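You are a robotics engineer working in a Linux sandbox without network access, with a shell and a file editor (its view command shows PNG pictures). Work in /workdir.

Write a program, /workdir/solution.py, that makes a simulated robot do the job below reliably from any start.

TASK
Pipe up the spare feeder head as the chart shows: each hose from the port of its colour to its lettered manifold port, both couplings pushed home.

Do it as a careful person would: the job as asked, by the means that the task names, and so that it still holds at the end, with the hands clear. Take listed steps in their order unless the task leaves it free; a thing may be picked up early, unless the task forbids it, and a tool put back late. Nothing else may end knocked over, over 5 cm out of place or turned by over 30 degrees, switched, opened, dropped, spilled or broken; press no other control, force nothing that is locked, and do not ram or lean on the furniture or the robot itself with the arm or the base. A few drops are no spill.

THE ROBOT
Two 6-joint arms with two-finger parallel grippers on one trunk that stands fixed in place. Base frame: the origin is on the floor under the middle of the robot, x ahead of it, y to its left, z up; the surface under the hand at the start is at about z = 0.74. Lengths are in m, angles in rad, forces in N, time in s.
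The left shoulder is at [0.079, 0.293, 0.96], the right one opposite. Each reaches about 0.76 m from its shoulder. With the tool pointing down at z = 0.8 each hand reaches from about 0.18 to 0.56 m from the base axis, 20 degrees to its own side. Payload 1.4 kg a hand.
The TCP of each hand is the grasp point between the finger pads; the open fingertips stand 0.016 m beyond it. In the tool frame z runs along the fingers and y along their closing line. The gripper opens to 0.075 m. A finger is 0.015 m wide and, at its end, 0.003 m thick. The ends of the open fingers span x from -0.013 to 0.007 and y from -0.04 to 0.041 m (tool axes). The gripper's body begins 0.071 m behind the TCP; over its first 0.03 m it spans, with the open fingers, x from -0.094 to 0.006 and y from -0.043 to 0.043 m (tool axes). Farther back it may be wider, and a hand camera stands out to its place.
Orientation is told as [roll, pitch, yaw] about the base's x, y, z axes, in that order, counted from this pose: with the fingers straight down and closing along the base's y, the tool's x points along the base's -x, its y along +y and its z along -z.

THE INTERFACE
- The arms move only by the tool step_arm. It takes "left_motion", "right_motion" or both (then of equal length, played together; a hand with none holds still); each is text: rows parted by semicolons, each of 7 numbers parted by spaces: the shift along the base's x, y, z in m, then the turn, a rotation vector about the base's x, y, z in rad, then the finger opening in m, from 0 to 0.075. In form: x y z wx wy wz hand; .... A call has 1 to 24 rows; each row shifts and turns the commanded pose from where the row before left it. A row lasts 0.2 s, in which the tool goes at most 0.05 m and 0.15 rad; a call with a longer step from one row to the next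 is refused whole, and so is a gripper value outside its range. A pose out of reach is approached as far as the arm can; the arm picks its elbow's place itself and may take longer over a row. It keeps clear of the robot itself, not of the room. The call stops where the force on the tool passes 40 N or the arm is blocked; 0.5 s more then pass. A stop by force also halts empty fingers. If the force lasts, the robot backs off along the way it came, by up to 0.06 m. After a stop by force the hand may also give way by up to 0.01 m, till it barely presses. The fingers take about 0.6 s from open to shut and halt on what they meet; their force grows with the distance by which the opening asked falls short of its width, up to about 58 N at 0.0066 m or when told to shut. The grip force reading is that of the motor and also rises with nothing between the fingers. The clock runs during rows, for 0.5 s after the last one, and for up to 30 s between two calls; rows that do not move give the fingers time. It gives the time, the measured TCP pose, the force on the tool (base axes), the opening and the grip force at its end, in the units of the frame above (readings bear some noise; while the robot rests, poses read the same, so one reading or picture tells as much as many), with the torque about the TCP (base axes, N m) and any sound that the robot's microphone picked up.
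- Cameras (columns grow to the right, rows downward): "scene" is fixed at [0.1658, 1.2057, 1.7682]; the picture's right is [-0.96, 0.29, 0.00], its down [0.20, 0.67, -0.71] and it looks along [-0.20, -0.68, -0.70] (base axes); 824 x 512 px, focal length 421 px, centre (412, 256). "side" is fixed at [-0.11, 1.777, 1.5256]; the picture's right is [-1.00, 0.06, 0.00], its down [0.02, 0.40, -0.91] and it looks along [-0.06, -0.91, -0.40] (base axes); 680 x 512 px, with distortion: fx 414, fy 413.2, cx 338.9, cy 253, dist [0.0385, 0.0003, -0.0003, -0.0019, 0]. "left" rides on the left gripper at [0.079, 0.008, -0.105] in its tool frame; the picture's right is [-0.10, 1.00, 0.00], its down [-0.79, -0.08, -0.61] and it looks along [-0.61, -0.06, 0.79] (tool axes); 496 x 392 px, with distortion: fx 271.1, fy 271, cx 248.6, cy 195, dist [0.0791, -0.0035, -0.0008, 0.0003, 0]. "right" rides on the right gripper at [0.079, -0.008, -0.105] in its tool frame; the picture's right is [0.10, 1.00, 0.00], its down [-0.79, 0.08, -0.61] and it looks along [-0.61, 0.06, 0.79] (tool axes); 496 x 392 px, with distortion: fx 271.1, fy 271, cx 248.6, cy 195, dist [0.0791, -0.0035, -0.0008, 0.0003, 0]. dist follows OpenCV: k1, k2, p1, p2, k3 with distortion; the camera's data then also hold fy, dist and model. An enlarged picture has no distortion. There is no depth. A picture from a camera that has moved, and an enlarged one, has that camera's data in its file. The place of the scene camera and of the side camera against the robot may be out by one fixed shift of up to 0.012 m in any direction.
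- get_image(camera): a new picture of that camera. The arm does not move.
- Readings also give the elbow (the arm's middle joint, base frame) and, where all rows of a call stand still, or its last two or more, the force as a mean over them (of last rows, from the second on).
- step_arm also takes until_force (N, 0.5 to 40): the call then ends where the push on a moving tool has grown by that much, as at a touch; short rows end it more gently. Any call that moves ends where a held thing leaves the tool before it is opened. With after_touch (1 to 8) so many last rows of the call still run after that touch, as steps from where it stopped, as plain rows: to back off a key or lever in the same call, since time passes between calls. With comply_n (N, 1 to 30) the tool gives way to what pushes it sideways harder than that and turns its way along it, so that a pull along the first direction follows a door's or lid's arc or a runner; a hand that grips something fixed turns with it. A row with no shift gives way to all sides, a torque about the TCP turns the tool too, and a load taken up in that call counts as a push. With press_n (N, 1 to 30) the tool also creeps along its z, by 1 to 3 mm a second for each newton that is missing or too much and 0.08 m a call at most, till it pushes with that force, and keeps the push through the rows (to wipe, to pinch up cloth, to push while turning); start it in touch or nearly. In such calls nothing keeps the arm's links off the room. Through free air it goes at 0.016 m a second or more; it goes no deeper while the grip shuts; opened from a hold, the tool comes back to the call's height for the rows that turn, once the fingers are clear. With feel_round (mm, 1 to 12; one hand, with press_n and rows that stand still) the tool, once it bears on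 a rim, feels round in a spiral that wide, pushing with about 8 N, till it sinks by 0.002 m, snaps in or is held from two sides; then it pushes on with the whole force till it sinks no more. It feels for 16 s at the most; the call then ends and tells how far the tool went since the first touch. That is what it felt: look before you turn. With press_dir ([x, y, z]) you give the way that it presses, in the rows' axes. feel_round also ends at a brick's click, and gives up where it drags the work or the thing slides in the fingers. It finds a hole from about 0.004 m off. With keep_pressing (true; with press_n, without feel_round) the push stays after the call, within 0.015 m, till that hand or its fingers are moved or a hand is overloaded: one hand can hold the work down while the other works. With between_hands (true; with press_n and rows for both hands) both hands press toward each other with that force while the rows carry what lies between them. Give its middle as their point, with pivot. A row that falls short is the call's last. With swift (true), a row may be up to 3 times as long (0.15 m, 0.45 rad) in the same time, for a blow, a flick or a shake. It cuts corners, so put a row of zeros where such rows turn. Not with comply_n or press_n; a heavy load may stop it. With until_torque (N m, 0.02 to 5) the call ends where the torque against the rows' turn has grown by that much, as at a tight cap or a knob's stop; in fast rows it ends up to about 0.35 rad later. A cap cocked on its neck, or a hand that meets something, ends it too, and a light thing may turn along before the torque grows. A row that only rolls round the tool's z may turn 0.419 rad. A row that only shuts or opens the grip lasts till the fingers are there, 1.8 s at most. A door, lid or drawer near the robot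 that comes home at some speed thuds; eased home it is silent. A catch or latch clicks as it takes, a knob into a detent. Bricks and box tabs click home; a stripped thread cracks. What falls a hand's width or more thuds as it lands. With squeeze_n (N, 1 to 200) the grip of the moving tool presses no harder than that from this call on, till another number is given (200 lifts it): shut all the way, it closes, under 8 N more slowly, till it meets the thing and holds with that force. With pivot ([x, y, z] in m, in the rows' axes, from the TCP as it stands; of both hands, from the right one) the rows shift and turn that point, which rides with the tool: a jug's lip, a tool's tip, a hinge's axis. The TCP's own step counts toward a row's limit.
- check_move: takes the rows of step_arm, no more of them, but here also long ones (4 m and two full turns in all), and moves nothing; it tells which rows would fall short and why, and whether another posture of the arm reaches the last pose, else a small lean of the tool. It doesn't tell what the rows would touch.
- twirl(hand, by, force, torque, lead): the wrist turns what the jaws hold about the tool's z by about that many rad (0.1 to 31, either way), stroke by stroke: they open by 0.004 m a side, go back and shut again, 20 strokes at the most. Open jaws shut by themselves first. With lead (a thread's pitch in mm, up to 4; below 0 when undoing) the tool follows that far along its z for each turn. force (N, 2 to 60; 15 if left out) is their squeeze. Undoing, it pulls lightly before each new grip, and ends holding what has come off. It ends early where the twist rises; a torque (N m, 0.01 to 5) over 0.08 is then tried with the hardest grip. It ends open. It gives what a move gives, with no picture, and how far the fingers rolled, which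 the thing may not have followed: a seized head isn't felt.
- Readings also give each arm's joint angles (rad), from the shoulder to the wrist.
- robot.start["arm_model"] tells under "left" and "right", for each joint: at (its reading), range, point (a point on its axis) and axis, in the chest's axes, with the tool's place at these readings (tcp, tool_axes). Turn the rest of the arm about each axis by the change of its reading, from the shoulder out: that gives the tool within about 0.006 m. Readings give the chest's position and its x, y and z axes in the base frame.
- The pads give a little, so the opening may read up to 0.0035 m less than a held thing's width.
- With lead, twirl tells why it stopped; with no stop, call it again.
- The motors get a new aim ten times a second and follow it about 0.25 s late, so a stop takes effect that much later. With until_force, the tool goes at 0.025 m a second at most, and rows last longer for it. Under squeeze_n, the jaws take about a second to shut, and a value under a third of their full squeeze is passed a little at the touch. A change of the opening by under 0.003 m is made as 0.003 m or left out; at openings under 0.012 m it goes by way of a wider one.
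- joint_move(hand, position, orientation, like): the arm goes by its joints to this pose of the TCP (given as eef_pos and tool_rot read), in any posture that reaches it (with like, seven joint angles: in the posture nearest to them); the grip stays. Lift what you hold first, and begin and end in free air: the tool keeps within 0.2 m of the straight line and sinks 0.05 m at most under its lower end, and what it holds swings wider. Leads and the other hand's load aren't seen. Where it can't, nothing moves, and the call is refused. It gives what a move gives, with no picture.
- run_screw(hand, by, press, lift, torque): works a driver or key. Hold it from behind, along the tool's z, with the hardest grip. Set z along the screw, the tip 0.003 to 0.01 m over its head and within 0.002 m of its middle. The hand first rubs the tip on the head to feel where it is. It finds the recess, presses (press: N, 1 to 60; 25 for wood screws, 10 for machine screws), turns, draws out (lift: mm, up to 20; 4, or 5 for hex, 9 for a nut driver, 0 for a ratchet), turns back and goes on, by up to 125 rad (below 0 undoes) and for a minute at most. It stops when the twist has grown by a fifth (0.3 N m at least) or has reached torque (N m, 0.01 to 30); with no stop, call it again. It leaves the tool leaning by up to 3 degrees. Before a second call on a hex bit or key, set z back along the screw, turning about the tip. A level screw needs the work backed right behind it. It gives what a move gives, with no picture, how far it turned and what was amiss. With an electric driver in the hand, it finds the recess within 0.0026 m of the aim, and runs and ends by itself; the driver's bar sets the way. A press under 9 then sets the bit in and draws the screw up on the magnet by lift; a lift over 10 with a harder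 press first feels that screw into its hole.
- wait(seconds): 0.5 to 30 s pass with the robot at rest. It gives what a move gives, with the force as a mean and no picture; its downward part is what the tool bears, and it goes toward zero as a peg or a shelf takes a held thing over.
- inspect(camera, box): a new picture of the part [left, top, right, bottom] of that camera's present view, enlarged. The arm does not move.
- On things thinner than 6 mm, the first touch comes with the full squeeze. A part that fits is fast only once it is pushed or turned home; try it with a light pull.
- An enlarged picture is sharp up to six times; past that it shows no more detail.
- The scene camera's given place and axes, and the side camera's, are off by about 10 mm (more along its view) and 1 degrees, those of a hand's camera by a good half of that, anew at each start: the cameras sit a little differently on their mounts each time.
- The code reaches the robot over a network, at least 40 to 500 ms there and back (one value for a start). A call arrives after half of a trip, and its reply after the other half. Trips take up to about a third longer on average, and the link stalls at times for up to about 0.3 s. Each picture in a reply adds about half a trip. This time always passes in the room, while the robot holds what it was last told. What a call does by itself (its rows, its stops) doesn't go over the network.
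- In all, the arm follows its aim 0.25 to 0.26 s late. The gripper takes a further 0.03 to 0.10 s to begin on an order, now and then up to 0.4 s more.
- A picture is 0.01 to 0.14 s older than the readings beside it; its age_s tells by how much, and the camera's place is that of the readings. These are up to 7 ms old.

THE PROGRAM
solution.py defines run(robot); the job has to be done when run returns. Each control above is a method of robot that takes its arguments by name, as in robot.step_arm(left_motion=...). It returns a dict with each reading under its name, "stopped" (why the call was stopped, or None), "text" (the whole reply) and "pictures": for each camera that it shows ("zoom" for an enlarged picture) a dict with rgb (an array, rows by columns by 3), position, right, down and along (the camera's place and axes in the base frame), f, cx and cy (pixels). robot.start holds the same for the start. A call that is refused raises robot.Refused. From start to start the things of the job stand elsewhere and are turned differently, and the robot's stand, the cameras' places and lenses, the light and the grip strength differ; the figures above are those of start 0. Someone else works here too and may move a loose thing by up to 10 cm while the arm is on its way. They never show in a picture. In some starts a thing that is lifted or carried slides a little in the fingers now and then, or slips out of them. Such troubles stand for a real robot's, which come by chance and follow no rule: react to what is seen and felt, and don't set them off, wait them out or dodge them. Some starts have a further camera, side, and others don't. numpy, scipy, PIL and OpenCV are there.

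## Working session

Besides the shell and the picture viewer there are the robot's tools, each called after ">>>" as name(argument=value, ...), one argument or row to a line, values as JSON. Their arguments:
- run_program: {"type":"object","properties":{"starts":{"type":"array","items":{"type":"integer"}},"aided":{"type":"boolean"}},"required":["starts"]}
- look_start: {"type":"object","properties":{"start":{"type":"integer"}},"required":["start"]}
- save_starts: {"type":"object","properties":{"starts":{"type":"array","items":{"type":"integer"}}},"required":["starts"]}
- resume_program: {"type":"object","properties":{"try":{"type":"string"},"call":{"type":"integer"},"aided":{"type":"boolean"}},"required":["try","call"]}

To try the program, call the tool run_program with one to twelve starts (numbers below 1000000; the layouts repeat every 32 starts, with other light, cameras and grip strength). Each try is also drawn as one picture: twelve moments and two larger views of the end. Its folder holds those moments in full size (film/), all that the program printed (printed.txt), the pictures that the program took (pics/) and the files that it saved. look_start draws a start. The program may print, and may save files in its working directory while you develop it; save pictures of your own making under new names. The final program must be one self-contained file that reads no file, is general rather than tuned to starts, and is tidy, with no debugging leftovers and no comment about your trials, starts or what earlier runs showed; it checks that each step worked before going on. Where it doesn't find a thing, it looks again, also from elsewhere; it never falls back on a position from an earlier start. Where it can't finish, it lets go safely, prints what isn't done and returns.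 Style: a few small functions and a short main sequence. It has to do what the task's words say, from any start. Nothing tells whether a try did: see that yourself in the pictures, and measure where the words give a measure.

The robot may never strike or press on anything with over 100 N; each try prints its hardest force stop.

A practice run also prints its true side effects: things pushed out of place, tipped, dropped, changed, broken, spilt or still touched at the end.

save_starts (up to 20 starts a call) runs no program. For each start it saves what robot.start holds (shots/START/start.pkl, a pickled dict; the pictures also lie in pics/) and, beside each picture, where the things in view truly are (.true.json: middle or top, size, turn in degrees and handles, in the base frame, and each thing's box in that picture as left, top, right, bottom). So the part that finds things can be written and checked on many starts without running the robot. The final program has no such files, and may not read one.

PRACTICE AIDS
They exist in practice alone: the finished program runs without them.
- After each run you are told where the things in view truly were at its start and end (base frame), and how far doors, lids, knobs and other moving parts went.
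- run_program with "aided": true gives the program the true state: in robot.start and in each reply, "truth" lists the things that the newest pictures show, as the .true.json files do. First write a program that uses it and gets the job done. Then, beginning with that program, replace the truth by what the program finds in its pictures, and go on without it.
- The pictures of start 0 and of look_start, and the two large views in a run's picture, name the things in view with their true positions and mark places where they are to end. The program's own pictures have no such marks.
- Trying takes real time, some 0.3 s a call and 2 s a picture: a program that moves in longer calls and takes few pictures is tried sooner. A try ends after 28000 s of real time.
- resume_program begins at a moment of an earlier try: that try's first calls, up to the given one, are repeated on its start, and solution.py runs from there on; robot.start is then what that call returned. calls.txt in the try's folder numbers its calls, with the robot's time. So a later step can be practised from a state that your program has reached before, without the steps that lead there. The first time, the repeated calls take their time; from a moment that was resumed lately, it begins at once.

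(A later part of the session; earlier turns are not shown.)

View /workdir/v/a.png

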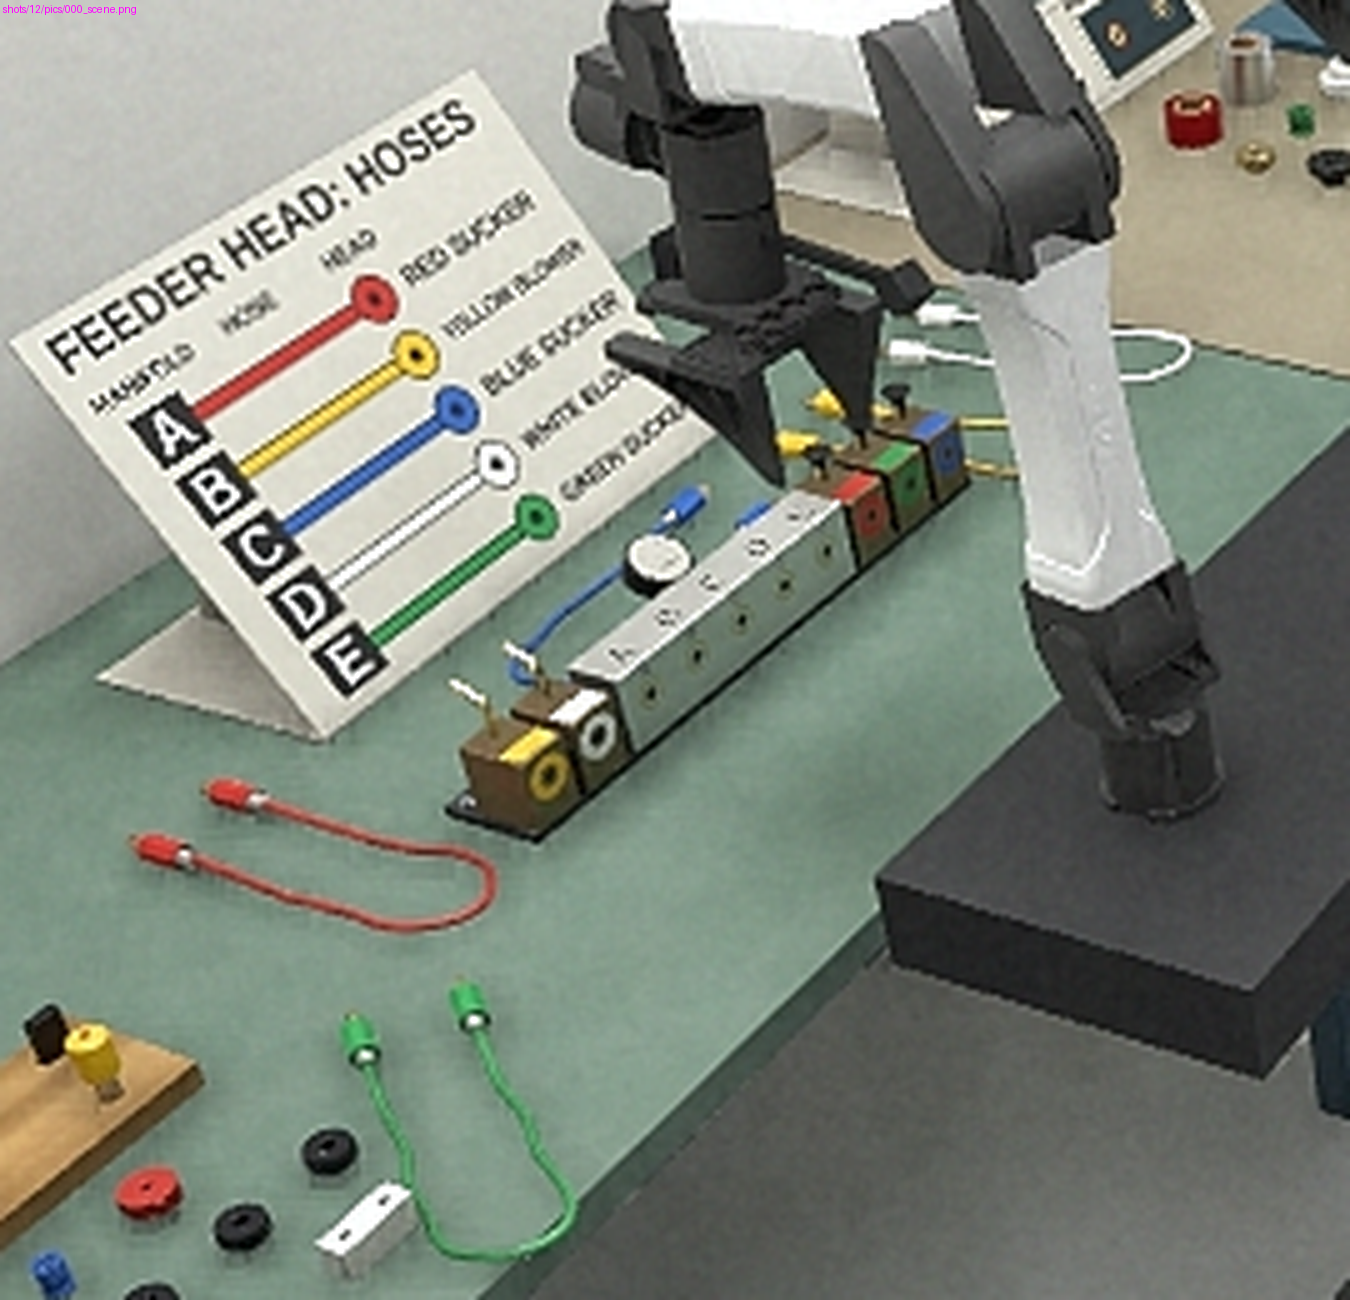

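View /workdir/v/b.png

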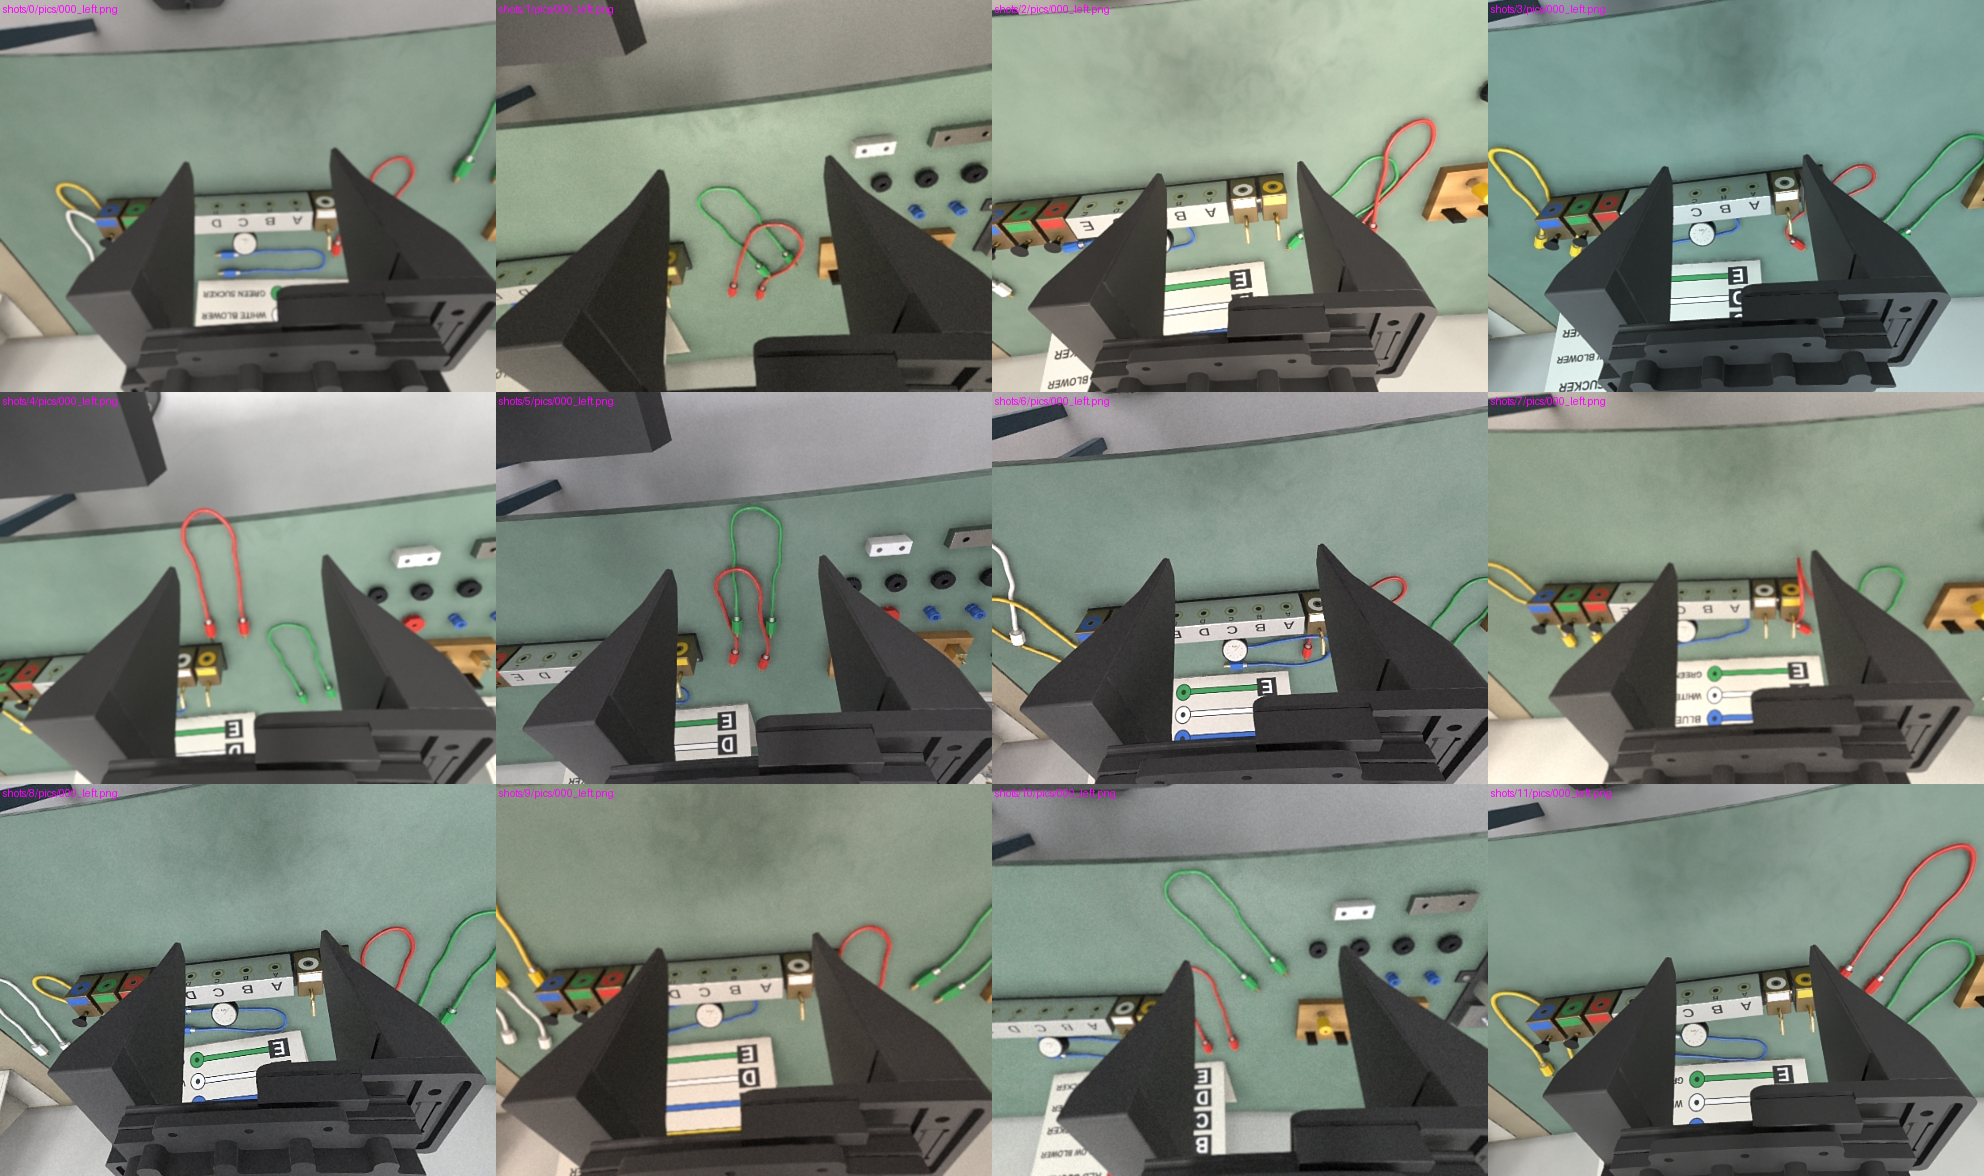

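```bash
cd /workdir; python3 - <<'E'
import json,glob,pickle,numpy as np
for s in range(32):
    T={}
    for f in glob.glob(f'shots/{s}/pics/*.true.json'):
        for t in json.load(open(f))['things']:
            if 'coupling' in t['name']: T[(t['name'],tuple(t['centre']))]=t
    st=pickle.load(open(f'shots/{s}/start.pkl','rb'))
    p=st['pictures']
    print(s,'fL %.0f fR %.0f'%(p['left']['f'],p['right']['f']),p['left']['rgb'].shape[:2],list(p), 'chest',st['chest position'], 'L',st['left_eef_pos'],'R',st['right_eef_pos'])
    for c in ['green','red','blue','yellow','white']:
        print('    ',c,[(t['centre'],t['yaw'],t['tilt']) for k,t in T.items() if k[0].startswith(c)])
E
python3 -c "import matplotlib; print(matplotlib.__version__)"; pip list 2>/dev/null
```

```text
0 fL 271 fR 271 (392, 496) ['scene', 'right', 'left', 'side'] chest [-0.0, -0.0, 0.9602] L [0.2677, 0.2009, 1.0342] R [0.2995, -0.3928, 0.9945]
     green [([0.452, 0.591, 0.748], -95.0, 90), ([0.447, 0.531, 0.748], -95.0, 90)]
     red [([0.629, 0.417, 0.748], -92.0, 90), ([0.628, 0.357, 0.748], -92.0, 90)]
     blue [([0.695, 0.124, 0.748], 179.0, 90), ([0.635, 0.125, 0.748], 179.0, 90)]
     yellow [([0.64, -0.045, 0.748], -123.0, 90), ([0.607, -0.096, 0.749], -123.0, 90)]
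     white [([0.68, -0.112, 0.748], -106.0, 90), ([0.663, -0.17, 0.748], -106.0, 90)]
1 fL 271 fR 271 (392, 496) ['scene', 'right', 'left', 'side'] chest [-0.0, 0.0001, 0.9601] L [0.2019, 0.5181, 0.9987] R [0.3003, -0.3929, 0.9972]
     green [([0.545, 0.571, 0.748], -63.0, 90), ([0.573, 0.518, 0.748], -63.0, 90)]
     red [([0.646, 0.506, 0.748], -107.0, 90), ([0.629, 0.448, 0.748], -106.0, 90)]
     blue [([0.652, 0.014, 0.748], 169.0, 90), ([0.593, 0.026, 0.748], 169.0, 90)]
     yellow [([0.612, -0.122, 0.748], -88.0, 90), ([0.614, -0.182, 0.748], -88.0, 90)]
     white [([0.447, -0.234, 0.748], -90.0, 90), ([0.447, -0.294, 0.748], -90.0, 90)]
2 fL 271 fR 271 (392, 496) ['scene', 'right', 'left', 'side'] chest [-0.0002, -0.0, 0.9602] L [0.326, 0.3606, 0.9985] R [0.3095, -0.3714, 0.9982]
     green [([0.667, 0.5, 0.748], -127.0, 90), ([0.634, 0.448, 0.748], -125.0, 90)]
     red [([0.619, 0.558, 0.749], -120.0, 90), ([0.624, 0.587, 0.75], -88.0, 85)]
     blue [([0.644, 0.052, 0.748], -170.0, 90), ([0.585, 0.041, 0.748], -170.0, 90)]
     yellow [([0.503, -0.06, 0.748], -110.0, 90), ([0.482, -0.116, 0.748], -110.0, 90)]
     white [([0.679, -0.132, 0.748], -79.0, 90), ([0.69, -0.191, 0.748], -79.0, 90)]
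3 fL 271 fR 271 (392, 496) ['scene', 'right', 'left', 'side'] chest [-0.0001, 0.0, 0.9601] L [0.3003, 0.2583, 0.9985] R [0.3008, -0.3933, 0.9971]
     green [([0.676, 0.539, 0.748], -121.0, 90), ([0.645, 0.488, 0.748], -121.0, 90)]
     red [([0.632, 0.388, 0.748], -51.0, 90), ([0.67, 0.342, 0.748], -51.0, 90)]
     blue [([0.646, 0.023, 0.748], -163.0, 90), ([0.589, 0.005, 0.748], -163.0, 90)]
     yellow [([0.612, -0.104, 0.748], -125.0, 90), ([0.577, -0.153, 0.748], -125.0, 90)]
     white [([0.501, -0.219, 0.748], -92.0, 90), ([0.499, -0.279, 0.748], -92.0, 90)]
4 fL 271 fR 271 (392, 496) ['scene', 'right', 'left', 'side'] chest [0.0, 0.0, 0.9601] L [0.1815, 0.5291, 0.9992] R [0.3077, -0.3707, 0.9944]
     green [([0.637, 0.636, 0.748], -73.0, 90), ([0.655, 0.578, 0.748], -73.0, 90)]
     red [([0.439, 0.477, 0.748], -91.0, 90), ([0.438, 0.417, 0.748], -91.0, 90)]
     blue [([0.654, 0.098, 0.748], 168.0, 90), ([0.596, 0.11, 0.748], 168.0, 90)]
     yellow [([0.681, -0.008, 0.748], -70.0, 90), ([0.701, -0.065, 0.748], -70.0, 90)]
     white [([0.634, -0.123, 0.748], -77.0, 90), ([0.647, -0.182, 0.748], -77.0, 90)]
5 fL 271 fR 271 (392, 496) ['scene', 'right', 'left', 'side'] chest [0.0001, 0.0, 0.9601] L [0.202, 0.5187, 0.9986] R [0.3007, -0.3929, 0.9966]
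     green [([0.468, 0.519, 0.748], -96.0, 90), ([0.462, 0.459, 0.749], -96.0, 90)]
     red [([0.562, 0.5, 0.748], -108.0, 90), ([0.544, 0.443, 0.748], -108.0, 90)]
     blue [([0.666, 0.109, 0.748], 172.0, 90), ([0.606, 0.117, 0.748], 172.0, 90)]
     yellow [([0.648, -0.13, 0.748], -62.0, 90), ([0.677, -0.183, 0.748], -62.0, 90)]
     white [([0.575, -0.153, 0.748], -73.0, 90), ([0.594, -0.212, 0.749], -76.0, 88)]
6 fL 271 fR 271 (392, 496) ['scene', 'right', 'left', 'side'] chest [0.0, 0.0001, 0.9599] L [0.2482, 0.3063, 0.9983] R [0.3141, -0.351, 0.994]
     green [([0.702, 0.68, 0.748], -105.0, 90), ([0.687, 0.622, 0.748], -105.0, 90)]
     red [([0.645, 0.471, 0.748], -94.0, 90), ([0.641, 0.411, 0.748], -94.0, 90)]
     blue [([0.671, 0.259, 0.749], 176.0, 90), ([0.611, 0.263, 0.748], 177.0, 90)]
     yellow [([0.604, -0.014, 0.748], -54.0, 90), ([0.639, -0.063, 0.748], -54.0, 90)]
     white [([0.529, -0.123, 0.748], -114.0, 90), ([0.505, -0.178, 0.748], -114.0, 90)]
7 fL 271 fR 271 (392, 496) ['scene', 'right', 'left', 'side'] chest [-0.0, 0.0, 0.96] L [0.2772, 0.2827, 1.0265] R [0.3009, -0.3931, 0.9959]
     green [([0.68, 0.536, 0.748], -96.0, 90), ([0.674, 0.476, 0.748], -96.0, 90)]
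     red [([0.564, 0.463, 0.75], -34.0, 94), ([0.603, 0.397, 0.75], -37.0, 83)]
     blue [([0.664, 0.081, 0.748], -166.0, 90), ([0.605, 0.067, 0.748], -166.0, 90)]
     yellow [([0.621, -0.032, 0.748], -88.0, 90), ([0.623, -0.092, 0.748], -88.0, 90)]
     white [([0.448, -0.219, 0.748], -84.0, 90), ([0.454, -0.278, 0.748], -84.0, 90)]
8 fL 271 fR 271 (392, 496) ['scene', 'right', 'left', 'side'] chest [-0.0, 0.0001, 0.9602] L [0.2974, 0.2585, 0.9985] R [0.2995, -0.3926, 0.9966]
     green [([0.669, 0.565, 0.748], -98.0, 90), ([0.66, 0.506, 0.748], -98.0, 90)]
     red [([0.676, 0.46, 0.748], -94.0, 90), ([0.671, 0.4, 0.748], -94.0, 90)]
     blue [([0.644, 0.054, 0.748], 170.0, 90), ([0.585, 0.064, 0.748], 170.0, 90)]
     yellow [([0.637, -0.005, 0.748], -99.0, 90), ([0.628, -0.064, 0.748], -99.0, 90)]
     white [([0.669, -0.216, 0.748], -93.0, 90), ([0.666, -0.276, 0.748], -93.0, 90)]
9 fL 271 fR 271 (392, 496) ['scene', 'right', 'left', 'side'] chest [-0.0002, 0.0001, 0.9599] L [0.3068, 0.2474, 0.9985] R [0.3021, -0.394, 1.0183]
     green [([0.586, 0.569, 0.748], -126.0, 90), ([0.551, 0.521, 0.748], -126.0, 90)]
     red [([0.653, 0.469, 0.748], -79.0, 90), ([0.664, 0.411, 0.748], -79.0, 90)]
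     blue [([0.655, 0.041, 0.748], -166.0, 90), ([0.597, 0.026, 0.748], -166.0, 90)]
     yellow [([0.492, -0.105, 0.748], -95.0, 90), ([0.487, -0.165, 0.748], -95.0, 90)]
     white [([0.652, -0.186, 0.748], -113.0, 90), ([0.628, -0.241, 0.748], -113.0, 90)]
10 fL 271 fR 271 (392, 496) ['scene', 'right', 'left', 'side'] chest [0.0001, 0.0002, 0.96] L [0.2229, 0.5042, 1.022] R [0.29, -0.4147, 0.9965]
     green [([0.42, 0.536, 0.748], -55.0, 90), ([0.454, 0.487, 0.748], -55.0, 90)]
     red [([0.625, 0.444, 0.748], -80.0, 90), ([0.635, 0.385, 0.748], -80.0, 90)]
     blue [([0.646, 0.038, 0.748], 169.0, 90), ([0.587, 0.05, 0.748], 169.0, 90)]
     yellow [([0.425, -0.135, 0.748], -73.0, 90), ([0.442, -0.193, 0.749], -73.0, 89)]
     white [([0.6, -0.259, 0.748], -125.0, 90), ([0.565, -0.308, 0.748], -125.0, 90)]
11 fL 271 fR 271 (392, 496) ['scene', 'right', 'left', 'side'] chest [0.0, 0.0002, 0.96] L [0.2929, 0.373, 0.9981] R [0.4005, -0.301, 0.8845]
     green [([0.675, 0.631, 0.748], -125.0, 90), ([0.641, 0.582, 0.748], -125.0, 90)]
     red [([0.537, 0.576, 0.748], -119.0, 90), ([0.508, 0.524, 0.748], -119.0, 90)]
     blue [([0.65, 0.169, 0.748], 152.0, 90), ([0.597, 0.197, 0.748], 152.0, 90)]
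     yellow [([0.669, -0.013, 0.748], -100.0, 90), ([0.659, -0.072, 0.748], -100.0, 90)]
     white [([0.461, -0.117, 0.748], -114.0, 90), ([0.436, -0.171, 0.748], -114.0, 90)]
12 fL 271 fR 271 (392, 496) ['scene', 'right', 'left', 'side'] chest [-0.0, 0.0, 0.96] L [0.3141, 0.2407, 0.9983] R [0.3001, -0.3922, 0.9969]
     green [([0.442, 0.568, 0.748], -127.0, 90), ([0.406, 0.52, 0.748], -127.0, 90)]
     red [([0.68, 0.483, 0.748], -88.0, 90), ([0.683, 0.423, 0.748], -88.0, 90)]
     blue [([0.643, 0.035, 0.748], -176.0, 90), ([0.583, 0.031, 0.748], -176.0, 90)]
     yellow [([0.622, -0.063, 0.748], -80.0, 90), ([0.632, -0.122, 0.748], -80.0, 90)]
     white [([0.629, -0.208, 0.748], -75.0, 90), ([0.644, -0.266, 0.748], -75.0, 90)]
13 fL 271 fR 271 (392, 496) ['scene', 'right', 'left', 'side'] chest [-0.0001, -0.0002, 0.9602] L [0.3021, 0.3107, 0.9983] R [0.3004, -0.3927, 0.9969]
     green [([0.645, 0.55, 0.748], -105.0, 90), ([0.63, 0.492, 0.748], -105.0, 90)]
     red [([0.418, 0.347, 0.748], -75.0, 90), ([0.434, 0.29, 0.748], -75.0, 90)]
     blue [([0.653, 0.071, 0.748], -180.0, 90), ([0.593, 0.07, 0.748], -180.0, 90)]
     yellow [([0.612, -0.065, 0.748], -77.0, 90), ([0.625, -0.124, 0.748], -77.0, 90)]
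     white [([0.58, -0.17, 0.749], -108.0, 89), ([0.561, -0.227, 0.748], -108.0, 90)]
14 fL 271 fR 271 (392, 496) ['scene', 'right', 'left', 'side'] chest [0.0001, -0.0001, 0.96] L [0.3039, 0.2533, 1.025] R [0.2995, -0.3922, 0.9955]
     green [([0.525, 0.569, 0.748], -89.0, 90), ([0.526, 0.509, 0.748], -89.0, 90)]
     red [([0.423, 0.363, 0.748], -100.0, 90), ([0.412, 0.304, 0.748], -100.0, 90)]
     blue [([0.651, 0.168, 0.748], 178.0, 90), ([0.591, 0.169, 0.748], 178.0, 90)]
     yellow [([0.442, -0.09, 0.748], -67.0, 90), ([0.465, -0.145, 0.748], -67.0, 90)]
     white [([0.673, -0.144, 0.748], -68.0, 90), ([0.695, -0.199, 0.748], -68.0, 90)]
15 fL 271 fR 271 (392, 496) ['scene', 'right', 'left', 'side'] chest [-0.0, -0.0002, 0.9601] L [0.2017, 0.5172, 0.9981] R [0.3009, -0.3936, 0.9971]
     green [([0.666, 0.575, 0.748], -84.0, 90), ([0.672, 0.516, 0.748], -84.0, 90)]
     red [([0.62, 0.357, 0.748], -80.0, 90), ([0.63, 0.298, 0.748], -81.0, 90)]
     blue [([0.642, 0.061, 0.748], -177.0, 90), ([0.582, 0.057, 0.748], -177.0, 90)]
     yellow [([0.615, -0.016, 0.749], -87.0, 91), ([0.625, -0.078, 0.751], -83.0, 97)]
     white [([0.544, -0.15, 0.748], -78.0, 90), ([0.557, -0.208, 0.748], -78.0, 90)]
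16 fL 271 fR 271 (392, 496) ['scene', 'right', 'left', 'side'] chest [-0.0002, -0.0002, 0.9599] L [0.3151, 0.2394, 0.9986] R [0.2718, -0.0349, 0.9984]
     green [([0.459, 0.556, 0.748], -64.0, 90), ([0.486, 0.502, 0.748], -64.0, 90)]
     red [([0.67, 0.396, 0.748], -105.0, 90), ([0.654, 0.338, 0.748], -105.0, 90)]
     blue [([0.645, 0.061, 0.748], -168.0, 90), ([0.587, 0.048, 0.748], -168.0, 90)]
     yellow [([0.441, -0.167, 0.748], -84.0, 90), ([0.447, -0.226, 0.749], -83.0, 89)]
     white [([0.62, -0.209, 0.748], -93.0, 90), ([0.616, -0.269, 0.748], -93.0, 90)]
17 fL 271 fR 271 (392, 496) ['scene', 'right', 'left', 'side'] chest [-0.0002, 0.0001, 0.96] L [0.3137, 0.2419, 0.9981] R [0.2998, -0.3926, 0.9962]
     green [([0.668, 0.48, 0.748], -80.0, 90), ([0.679, 0.421, 0.748], -80.0, 90)]
     red [([0.669, 0.367, 0.748], -110.0, 90), ([0.65, 0.314, 0.748], -109.0, 90)]
     blue [([0.663, 0.166, 0.748], 168.0, 90), ([0.604, 0.178, 0.748], 168.0, 90)]
     yellow [([0.526, -0.093, 0.748], -101.0, 90), ([0.493, -0.182, 0.749], -110.0, 86)]
     white [([0.637, -0.173, 0.748], -104.0, 90), ([0.62, -0.231, 0.748], -106.0, 90)]
18 fL 271 fR 271 (392, 496) ['scene', 'right', 'left', 'side'] chest [0.0001, 0.0, 0.9601] L [0.3043, 0.2509, 0.9985] R [0.3006, -0.3931, 0.9984]
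     green [([0.446, 0.576, 0.748], -95.0, 90), ([0.44, 0.516, 0.748], -95.0, 90)]
     red [([0.602, 0.421, 0.749], -82.0, 93), ([0.61, 0.363, 0.749], -80.0, 91)]
     blue [([0.663, 0.105, 0.748], -140.0, 90), ([0.617, 0.067, 0.748], -140.0, 90)]
     yellow [([0.629, -0.12, 0.748], -108.0, 90), ([0.61, -0.177, 0.748], -108.0, 90)]
     white [([0.563, -0.223, 0.748], -82.0, 90), ([0.571, -0.282, 0.748], -82.0, 90)]
19 fL 271 fR 271 (392, 496) ['scene', 'right', 'left', 'side'] chest [-0.0, 0.0, 0.9599] L [0.2015, 0.5169, 0.9982] R [0.2989, -0.3926, 0.9911]
     green [([0.612, 0.558, 0.748], -60.0, 90), ([0.643, 0.506, 0.748], -60.0, 90)]
     red [([0.594, 0.422, 0.749], -78.0, 90), ([0.607, 0.363, 0.749], -77.0, 90)]
     blue [([0.642, 0.1, 0.748], -172.0, 90), ([0.583, 0.091, 0.748], -172.0, 90)]
     yellow [([0.544, -0.125, 0.748], -108.0, 90), ([0.525, -0.182, 0.748], -108.0, 90)]
     white [([0.603, -0.186, 0.748], -75.0, 90), ([0.618, -0.244, 0.748], -75.0, 90)]
20 fL 271 fR 271 (392, 496) ['scene', 'right', 'left', 'side'] chest [0.0, 0.0, 0.96] L [0.2867, 0.27, 0.9987] R [0.3018, -0.3938, 0.9975]
     green [([0.514, 0.564, 0.748], -123.0, 90), ([0.481, 0.513, 0.748], -123.0, 90)]
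     red [([0.586, 0.431, 0.748], -58.0, 90), ([0.618, 0.38, 0.748], -58.0, 90)]
     blue [([0.651, 0.032, 0.748], -158.0, 90), ([0.595, 0.009, 0.748], -158.0, 90)]
     yellow [([0.621, -0.078, 0.75], -109.0, 88), ([0.613, -0.15, 0.751], -111.0, 95)]
     white [([0.534, -0.225, 0.748], -106.0, 90), ([0.518, -0.283, 0.748], -106.0, 90)]
21 fL 271 fR 271 (392, 496) ['scene', 'right', 'left', 'side'] chest [0.0001, -0.0001, 0.96] L [0.3057, 0.2927, 0.9984] R [0.3014, -0.3935, 0.9969]
     green [([0.444, 0.604, 0.748], -80.0, 90), ([0.455, 0.545, 0.748], -80.0, 90)]
     red [([0.453, 0.482, 0.748], -94.0, 90), ([0.448, 0.422, 0.748], -94.0, 90)]
     blue [([0.647, 0.013, 0.748], -150.0, 90), ([0.595, -0.017, 0.748], -150.0, 90)]
     yellow [([0.581, -0.121, 0.748], -92.0, 90), ([0.578, -0.181, 0.748], -92.0, 90)]
     white [([0.429, -0.206, 0.748], -80.0, 90), ([0.44, -0.265, 0.748], -80.0, 90)]
22 fL 271 fR 271 (392, 496) ['scene', 'right', 'left', 'side'] chest [-0.0, 0.0, 0.9602] L [0.2014, 0.5193, 0.9975] R [0.3008, -0.3931, 0.9967]
     green [([0.7, 0.553, 0.748], -123.0, 90), ([0.667, 0.502, 0.748], -123.0, 90)]
     red [([0.611, 0.375, 0.749], -87.0, 90), ([0.612, 0.311, 0.749], -90.0, 91)]
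     blue [([0.661, 0.121, 0.748], -172.0, 90), ([0.602, 0.112, 0.748], -172.0, 90)]
     yellow [([0.635, -0.044, 0.748], -62.0, 90), ([0.653, -0.095, 0.748], -58.0, 90)]
     white [([0.714, -0.216, 0.748], 127.0, 90), ([0.722, -0.247, 0.751], 96.0, 99)]
23 fL 271 fR 271 (392, 496) ['scene', 'right', 'left', 'side'] chest [0.0, -0.0002, 0.96] L [0.3185, 0.2339, 0.9986] R [0.2899, -0.4158, 0.9956]
     green [([0.564, 0.535, 0.748], -59.0, 90), ([0.595, 0.484, 0.748], -58.0, 90)]
     red [([0.458, 0.433, 0.749], -74.0, 87), ([0.472, 0.354, 0.748], -81.0, 90)]
     blue [([0.655, -0.026, 0.748], -178.0, 90), ([0.595, -0.029, 0.748], -178.0, 90)]
     yellow [([0.614, -0.174, 0.748], -85.0, 90), ([0.619, -0.234, 0.748], -85.0, 90)]
     white [([0.507, -0.194, 0.748], -92.0, 90), ([0.505, -0.254, 0.748], -92.0, 90)]
24 fL 271 fR 271 (392, 496) ['scene', 'right', 'left', 'side'] chest [-0.0, 0.0003, 0.96] L [0.2705, 0.1959, 1.0347] R [0.2916, -0.4164, 0.9962]
     green [([0.481, 0.534, 0.748], -126.0, 90), ([0.446, 0.486, 0.748], -126.0, 90)]
     red [([0.639, 0.3, 0.748], -122.0, 90), ([0.607, 0.249, 0.748], -122.0, 90)]
     blue [([0.668, 0.088, 0.749], 150.0, 90), ([0.616, 0.118, 0.749], 150.0, 90)]
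     yellow [([0.626, -0.15, 0.748], -80.0, 90), ([0.636, -0.209, 0.748], -80.0, 90)]
     white [([0.494, -0.275, 0.748], -61.0, 90), ([0.523, -0.327, 0.748], -61.0, 90)]
25 fL 271 fR 271 (392, 496) ['scene', 'right', 'left', 'side'] chest [-0.0001, -0.0001, 0.9602] L [0.2212, 0.4994, 1.0308] R [0.2725, -0.0242, 0.9988]
     green [([0.572, 0.532, 0.748], -61.0, 90), ([0.602, 0.479, 0.748], -60.0, 90)]
     red [([0.496, 0.453, 0.749], -100.0, 87), ([0.462, 0.358, 0.748], -115.0, 90)]
     blue [([0.645, 0.12, 0.748], 178.0, 90), ([0.585, 0.122, 0.748], 178.0, 90)]
     yellow [([0.466, -0.153, 0.748], -103.0, 90), ([0.452, -0.211, 0.748], -103.0, 90)]
     white [([0.638, -0.254, 0.748], -69.0, 90), ([0.66, -0.31, 0.748], -69.0, 90)]
26 fL 271 fR 271 (392, 496) ['scene', 'right', 'left', 'side'] chest [-0.0001, -0.0, 0.9599] L [0.2541, 0.3515, 1.0337] R [0.4002, -0.3017, 0.8847]
     green [([0.715, 0.582, 0.748], -87.0, 90), ([0.718, 0.522, 0.748], -87.0, 90)]
     red [([0.584, 0.59, 0.748], -117.0, 90), ([0.557, 0.537, 0.748], -117.0, 90)]
     blue [([0.696, 0.134, 0.748], -172.0, 90), ([0.636, 0.126, 0.748], -172.0, 90)]
     yellow [([0.645, 0.014, 0.748], -95.0, 90), ([0.64, -0.046, 0.748], -95.0, 90)]
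     white [([0.535, -0.108, 0.748], -100.0, 90), ([0.525, -0.167, 0.748], -100.0, 90)]
27 fL 271 fR 271 (392, 496) ['scene', 'right', 'left', 'side'] chest [-0.0001, -0.0001, 0.9601] L [0.221, 0.4996, 0.9978] R [0.2909, -0.4155, 0.9989]
     green [([0.593, 0.525, 0.748], -82.0, 90), ([0.597, 0.464, 0.748], -82.0, 90)]
     red [([0.459, 0.424, 0.749], -120.0, 86), ([0.411, 0.361, 0.748], -128.0, 90)]
     blue [([0.643, 0.002, 0.748], -176.0, 90), ([0.583, -0.002, 0.748], -176.0, 90)]
     yellow [([0.568, -0.176, 0.748], -98.0, 90), ([0.56, -0.235, 0.748], -98.0, 90)]
     white [([0.556, -0.284, 0.748], -89.0, 90), ([0.556, -0.344, 0.748], -89.0, 90)]
28 fL 271 fR 271 (392, 496) ['scene', 'right', 'left', 'side'] chest [-0.0001, 0.0001, 0.9599] L [0.2016, 0.5165, 0.9984] R [0.3002, -0.3931, 0.9959]
     green [([0.658, 0.57, 0.748], -60.0, 90), ([0.688, 0.518, 0.748], -60.0, 90)]
     red [([0.617, 0.408, 0.748], -108.0, 90), ([0.598, 0.351, 0.749], -108.0, 90)]
     blue [([0.644, 0.115, 0.748], 166.0, 90), ([0.586, 0.13, 0.748], 166.0, 90)]
     yellow [([0.525, -0.125, 0.748], -111.0, 90), ([0.495, -0.187, 0.749], -116.0, 86)]
     white [([0.636, -0.203, 0.748], -111.0, 90), ([0.615, -0.26, 0.748], -111.0, 90)]
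29 fL 271 fR 271 (392, 496) ['scene', 'right', 'left', 'side'] chest [0.0003, 0.0001, 0.9599] L [0.2016, 0.5167, 0.9985] R [0.2996, -0.3928, 0.9964]
     green [([0.684, 0.553, 0.748], -102.0, 90), ([0.671, 0.494, 0.748], -102.0, 90)]
     red [([0.657, 0.446, 0.748], -113.0, 90), ([0.633, 0.39, 0.748], -113.0, 90)]
     blue [([0.639, 0.059, 0.748], 177.0, 90), ([0.579, 0.062, 0.748], 177.0, 90)]
     yellow [([0.599, -0.01, 0.749], -52.0, 90), ([0.636, -0.058, 0.748], -52.0, 90)]
     white [([0.637, -0.132, 0.748], -86.0, 90), ([0.641, -0.192, 0.748], -86.0, 90)]
30 fL 271 fR 271 (392, 496) ['scene', 'right', 'left', 'side'] chest [0.0001, -0.0001, 0.96] L [0.3007, 0.4494, 1.0264] R [0.399, -0.2988, 0.8846]
     green [([0.649, 0.583, 0.748], -72.0, 90), ([0.668, 0.526, 0.748], -72.0, 90)]
     red [([0.576, 0.587, 0.748], -116.0, 90), ([0.55, 0.533, 0.748], -116.0, 90)]
     blue [([0.652, 0.179, 0.748], -140.0, 90), ([0.606, 0.141, 0.748], -141.0, 90)]
     yellow [([0.645, 0.055, 0.749], -103.0, 90), ([0.639, -0.009, 0.751], -102.0, 95)]
     white [([0.529, -0.115, 0.748], -112.0, 90), ([0.507, -0.171, 0.748], -112.0, 90)]
31 fL 271 fR 271 (392, 496) ['scene', 'right', 'left', 'side'] chest [0.0, 0.0001, 0.9601] L [0.2022, 0.5167, 0.998] R [0.3005, -0.3925, 0.9976]
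     green [([0.678, 0.609, 0.748], -99.0, 90), ([0.668, 0.55, 0.748], -99.0, 90)]
     red [([0.596, 0.38, 0.749], -73.0, 90), ([0.614, 0.323, 0.748], -73.0, 90)]
     blue [([0.66, 0.111, 0.748], 174.0, 90), ([0.601, 0.122, 0.748], 174.0, 90)]
     yellow [([0.612, 0.008, 0.748], -53.0, 90), ([0.648, -0.04, 0.748], -53.0, 90)]
     white [([0.679, -0.213, 0.748], -117.0, 90), ([0.652, -0.267, 0.748], -117.0, 90)]Traceback (most recent call last):
  File "<string>", line 1, in <module>
    import matplotlib; print(matplotlib.__version__)
    ^^^^^^^^^^^^^^^^^
ModuleNotFoundError: No module named 'matplotlib'
```

View /workdir/v/a.png

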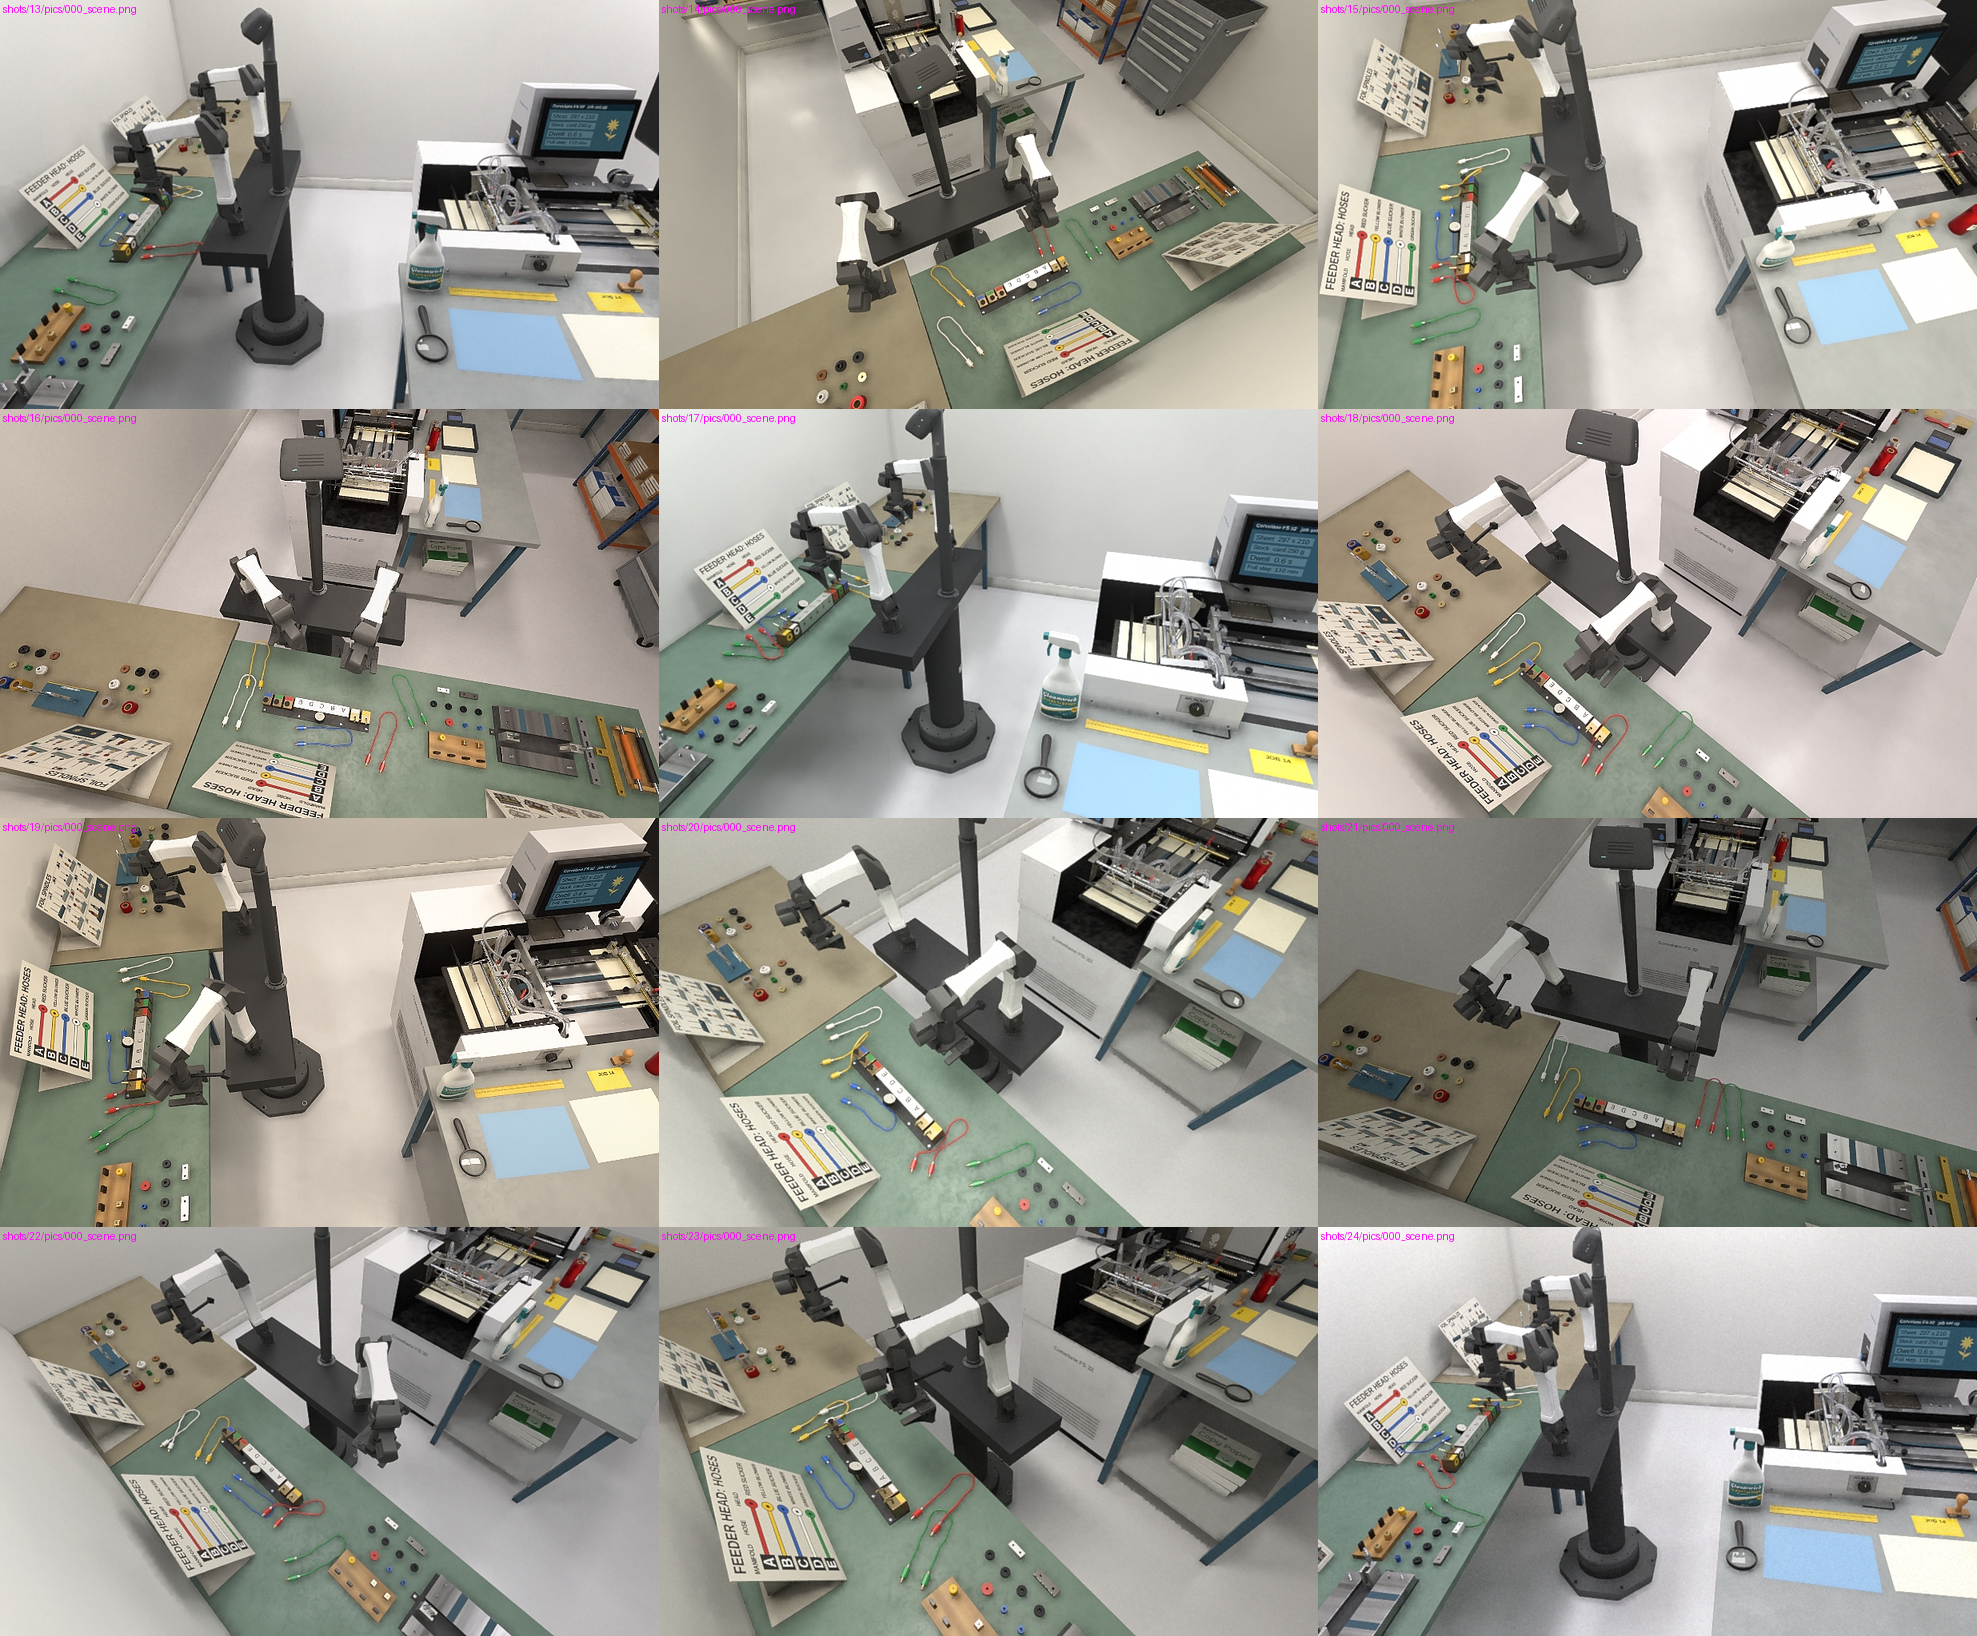

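```bash
cd /workdir; cat > kin.py <<'E'
import numpy as np, pickle
from scipy.spatial.transform import Rotation as Ro
from scipy.optimize import least_squares
np.set_printoptions(precision=4,suppress=True,linewidth=200)
DOWN=np.diag([-1.,1,-1])
def rot(v): return Ro.from_rotvec(v).as_matrix()
class Kin:
    def __init__(s,st,h):
        m=st['arm_model'][h]; J=[0,1,3,4,5,6]
        s.at=np.array(m['at'])[J]; s.rng=np.array(m['range'])[J]
        s.pt=np.array(m['point'])[J]+st['chest position']; s.ax=np.array(m['axis'])[J]
        s.ax/=np.linalg.norm(s.ax,axis=1)[:,None]
        s.tcp=np.array(m['tcp'])+st['chest position']; s.R=Ro.from_matrix(np.array(m['tool_axes']).T).as_matrix()
    def fk(s,q):
        R=np.eye(3);t=np.zeros(3);P=[];A=[]
        for i in range(6):
            P.append(R@s.pt[i]+t);A.append(R@s.ax[i])
            r=rot(s.ax[i]*(q[i]-s.at[i]))
            t=t+R@(s.pt[i]-r@s.pt[i]); R=R@r
        return R@s.tcp+t,R@s.R,np.array(P),np.array(A)
    def ik(s,p,R,q=None,m=0.03):
        if q is None:
            q=s.at.copy()
        lo,hi=s.rng[:,0]+m,s.rng[:,1]-m
        q=np.clip(q,lo,hi)
        for it in range(60):
            pp,RR,P,A=s.fk(q)
            e=np.r_[p-pp,0.2*Ro.from_matrix(R@RR.T).as_rotvec()]
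            if np.linalg.norm(e)<2e-4: break
            J=np.vstack([np.cross(A,pp-P).T,0.2*A.T])
            dq=np.linalg.solve(J.T@J+1e-4*np.eye(6),J.T@e)
            q=np.clip(q+dq*min(1,.5/np.abs(dq).max()),lo,hi)
        return q,np.linalg.norm(e)
def pose(yaw,tilt,roll=0):
    return rot([0,0,yaw])@rot([roll,0,0])@rot([0,-tilt,0])@DOWN
E
python3 - <<'E'
from kin import *
st=pickle.load(open('shots/0/start.pkl','rb'))
k=Kin(st,'left')
print(k.fk(np.array([0,0,1.571,0,1.571,0])))
for tilt in [0,10,20,30,40,50]:
  out=[]
  for yaw in [0,30,60,90,110]:
    ok=[r for r in np.arange(0.1,0.8,0.01) if k.ik(np.array([0.06+r,0.3,0.752]),pose(np.radians(yaw),np.radians(tilt)),np.array([0,.8,1.2,.8,1.57,0]))[1]<1e-3]
    out.append('%d:%.2f-%.2f'%(yaw,min(ok),max(ok)) if ok else '%d:none'%yaw)
  print(tilt,out)
print('radial lean with rolled hand')
for tilt in [0,10,20,30,40,50]:
  out=[]
  for yaw in [0,30,60,90,110]:
    R=rot([0,-np.radians(tilt),0])@pose(np.radians(yaw),0)
    ok=[r for r in np.arange(0.1,0.8,0.01) if k.ik(np.array([0.06+r,0.3,0.752]),R,np.array([0,.8,1.2,.8,1.57,0]))[1]<1e-3]
    out.append('%d:%.2f-%.2f'%(yaw,min(ok),max(ok)) if ok else '%d:none'%yaw)
  print(tilt,out)
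E
```

```text
(array([0.5654, 0.3   , 1.2402]), array([[-0.0002, -0.0001,  1.    ],
       [ 0.    ,  1.    ,  0.0001],
       [-1.    ,  0.    , -0.0002]]), array([[0.06  , 0.3   , 0.9193],
       [0.08  , 0.3   , 0.9602],
       [0.0799, 0.3   , 1.2242],
       [0.325 , 0.3   , 1.2842],
       [0.3991, 0.3   , 1.3237],
       [0.4343, 0.2999, 1.2841]]), array([[ 0.    ,  0.    , -1.    ],
       [ 0.0001,  1.    ,  0.    ],
       [ 0.0001,  1.    ,  0.    ],
       [ 0.0001,  1.    ,  0.    ],
       [ 0.0002, -0.    ,  1.    ],
       [-1.    , -0.0001,  0.0002]]))
0 ['0:0.10-0.49', '30:0.10-0.49', '60:0.10-0.51', '90:0.10-0.53', '110:0.12-0.55']
10 ['0:0.11-0.53', '30:0.11-0.53', '60:0.11-0.53', '90:0.11-0.53', '110:0.11-0.53']
20 ['0:0.15-0.57', '30:0.15-0.57', '60:0.13-0.55', '90:0.10-0.53', '110:0.16-0.51']
30 ['0:0.20-0.61', '30:0.18-0.60', '60:0.13-0.57', '90:0.11-0.53', '110:none']
40 ['0:0.24-0.65', '30:0.21-0.64', '60:0.12-0.59', '90:0.20-0.52', '110:none']
50 ['0:0.27-0.69', '30:0.24-0.67', '60:0.13-0.61', '90:0.31-0.50', '110:none']
radial lean with rolled hand
0 ['0:0.10-0.49', '30:0.10-0.49', '60:0.10-0.51', '90:0.10-0.53', '110:0.12-0.55']
10 ['0:0.11-0.53', '30:0.11-0.54', '60:0.12-0.55', '90:0.14-0.57', '110:0.16-0.59']
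20 ['0:0.15-0.57', '30:0.16-0.58', '60:0.17-0.59', '90:0.19-0.61', '110:0.20-0.63']
30 ['0:0.20-0.61', '30:0.20-0.62', '60:0.21-0.63', '90:0.23-0.65', '110:0.24-0.66']
40 ['0:0.24-0.65', '30:0.24-0.66', '60:0.25-0.67', '90:0.26-0.68', '110:0.27-0.70']
50 ['0:0.27-0.69', '30:0.27-0.69', '60:0.27-0.70', '90:0.30-0.71', '110:0.10-0.72']
```

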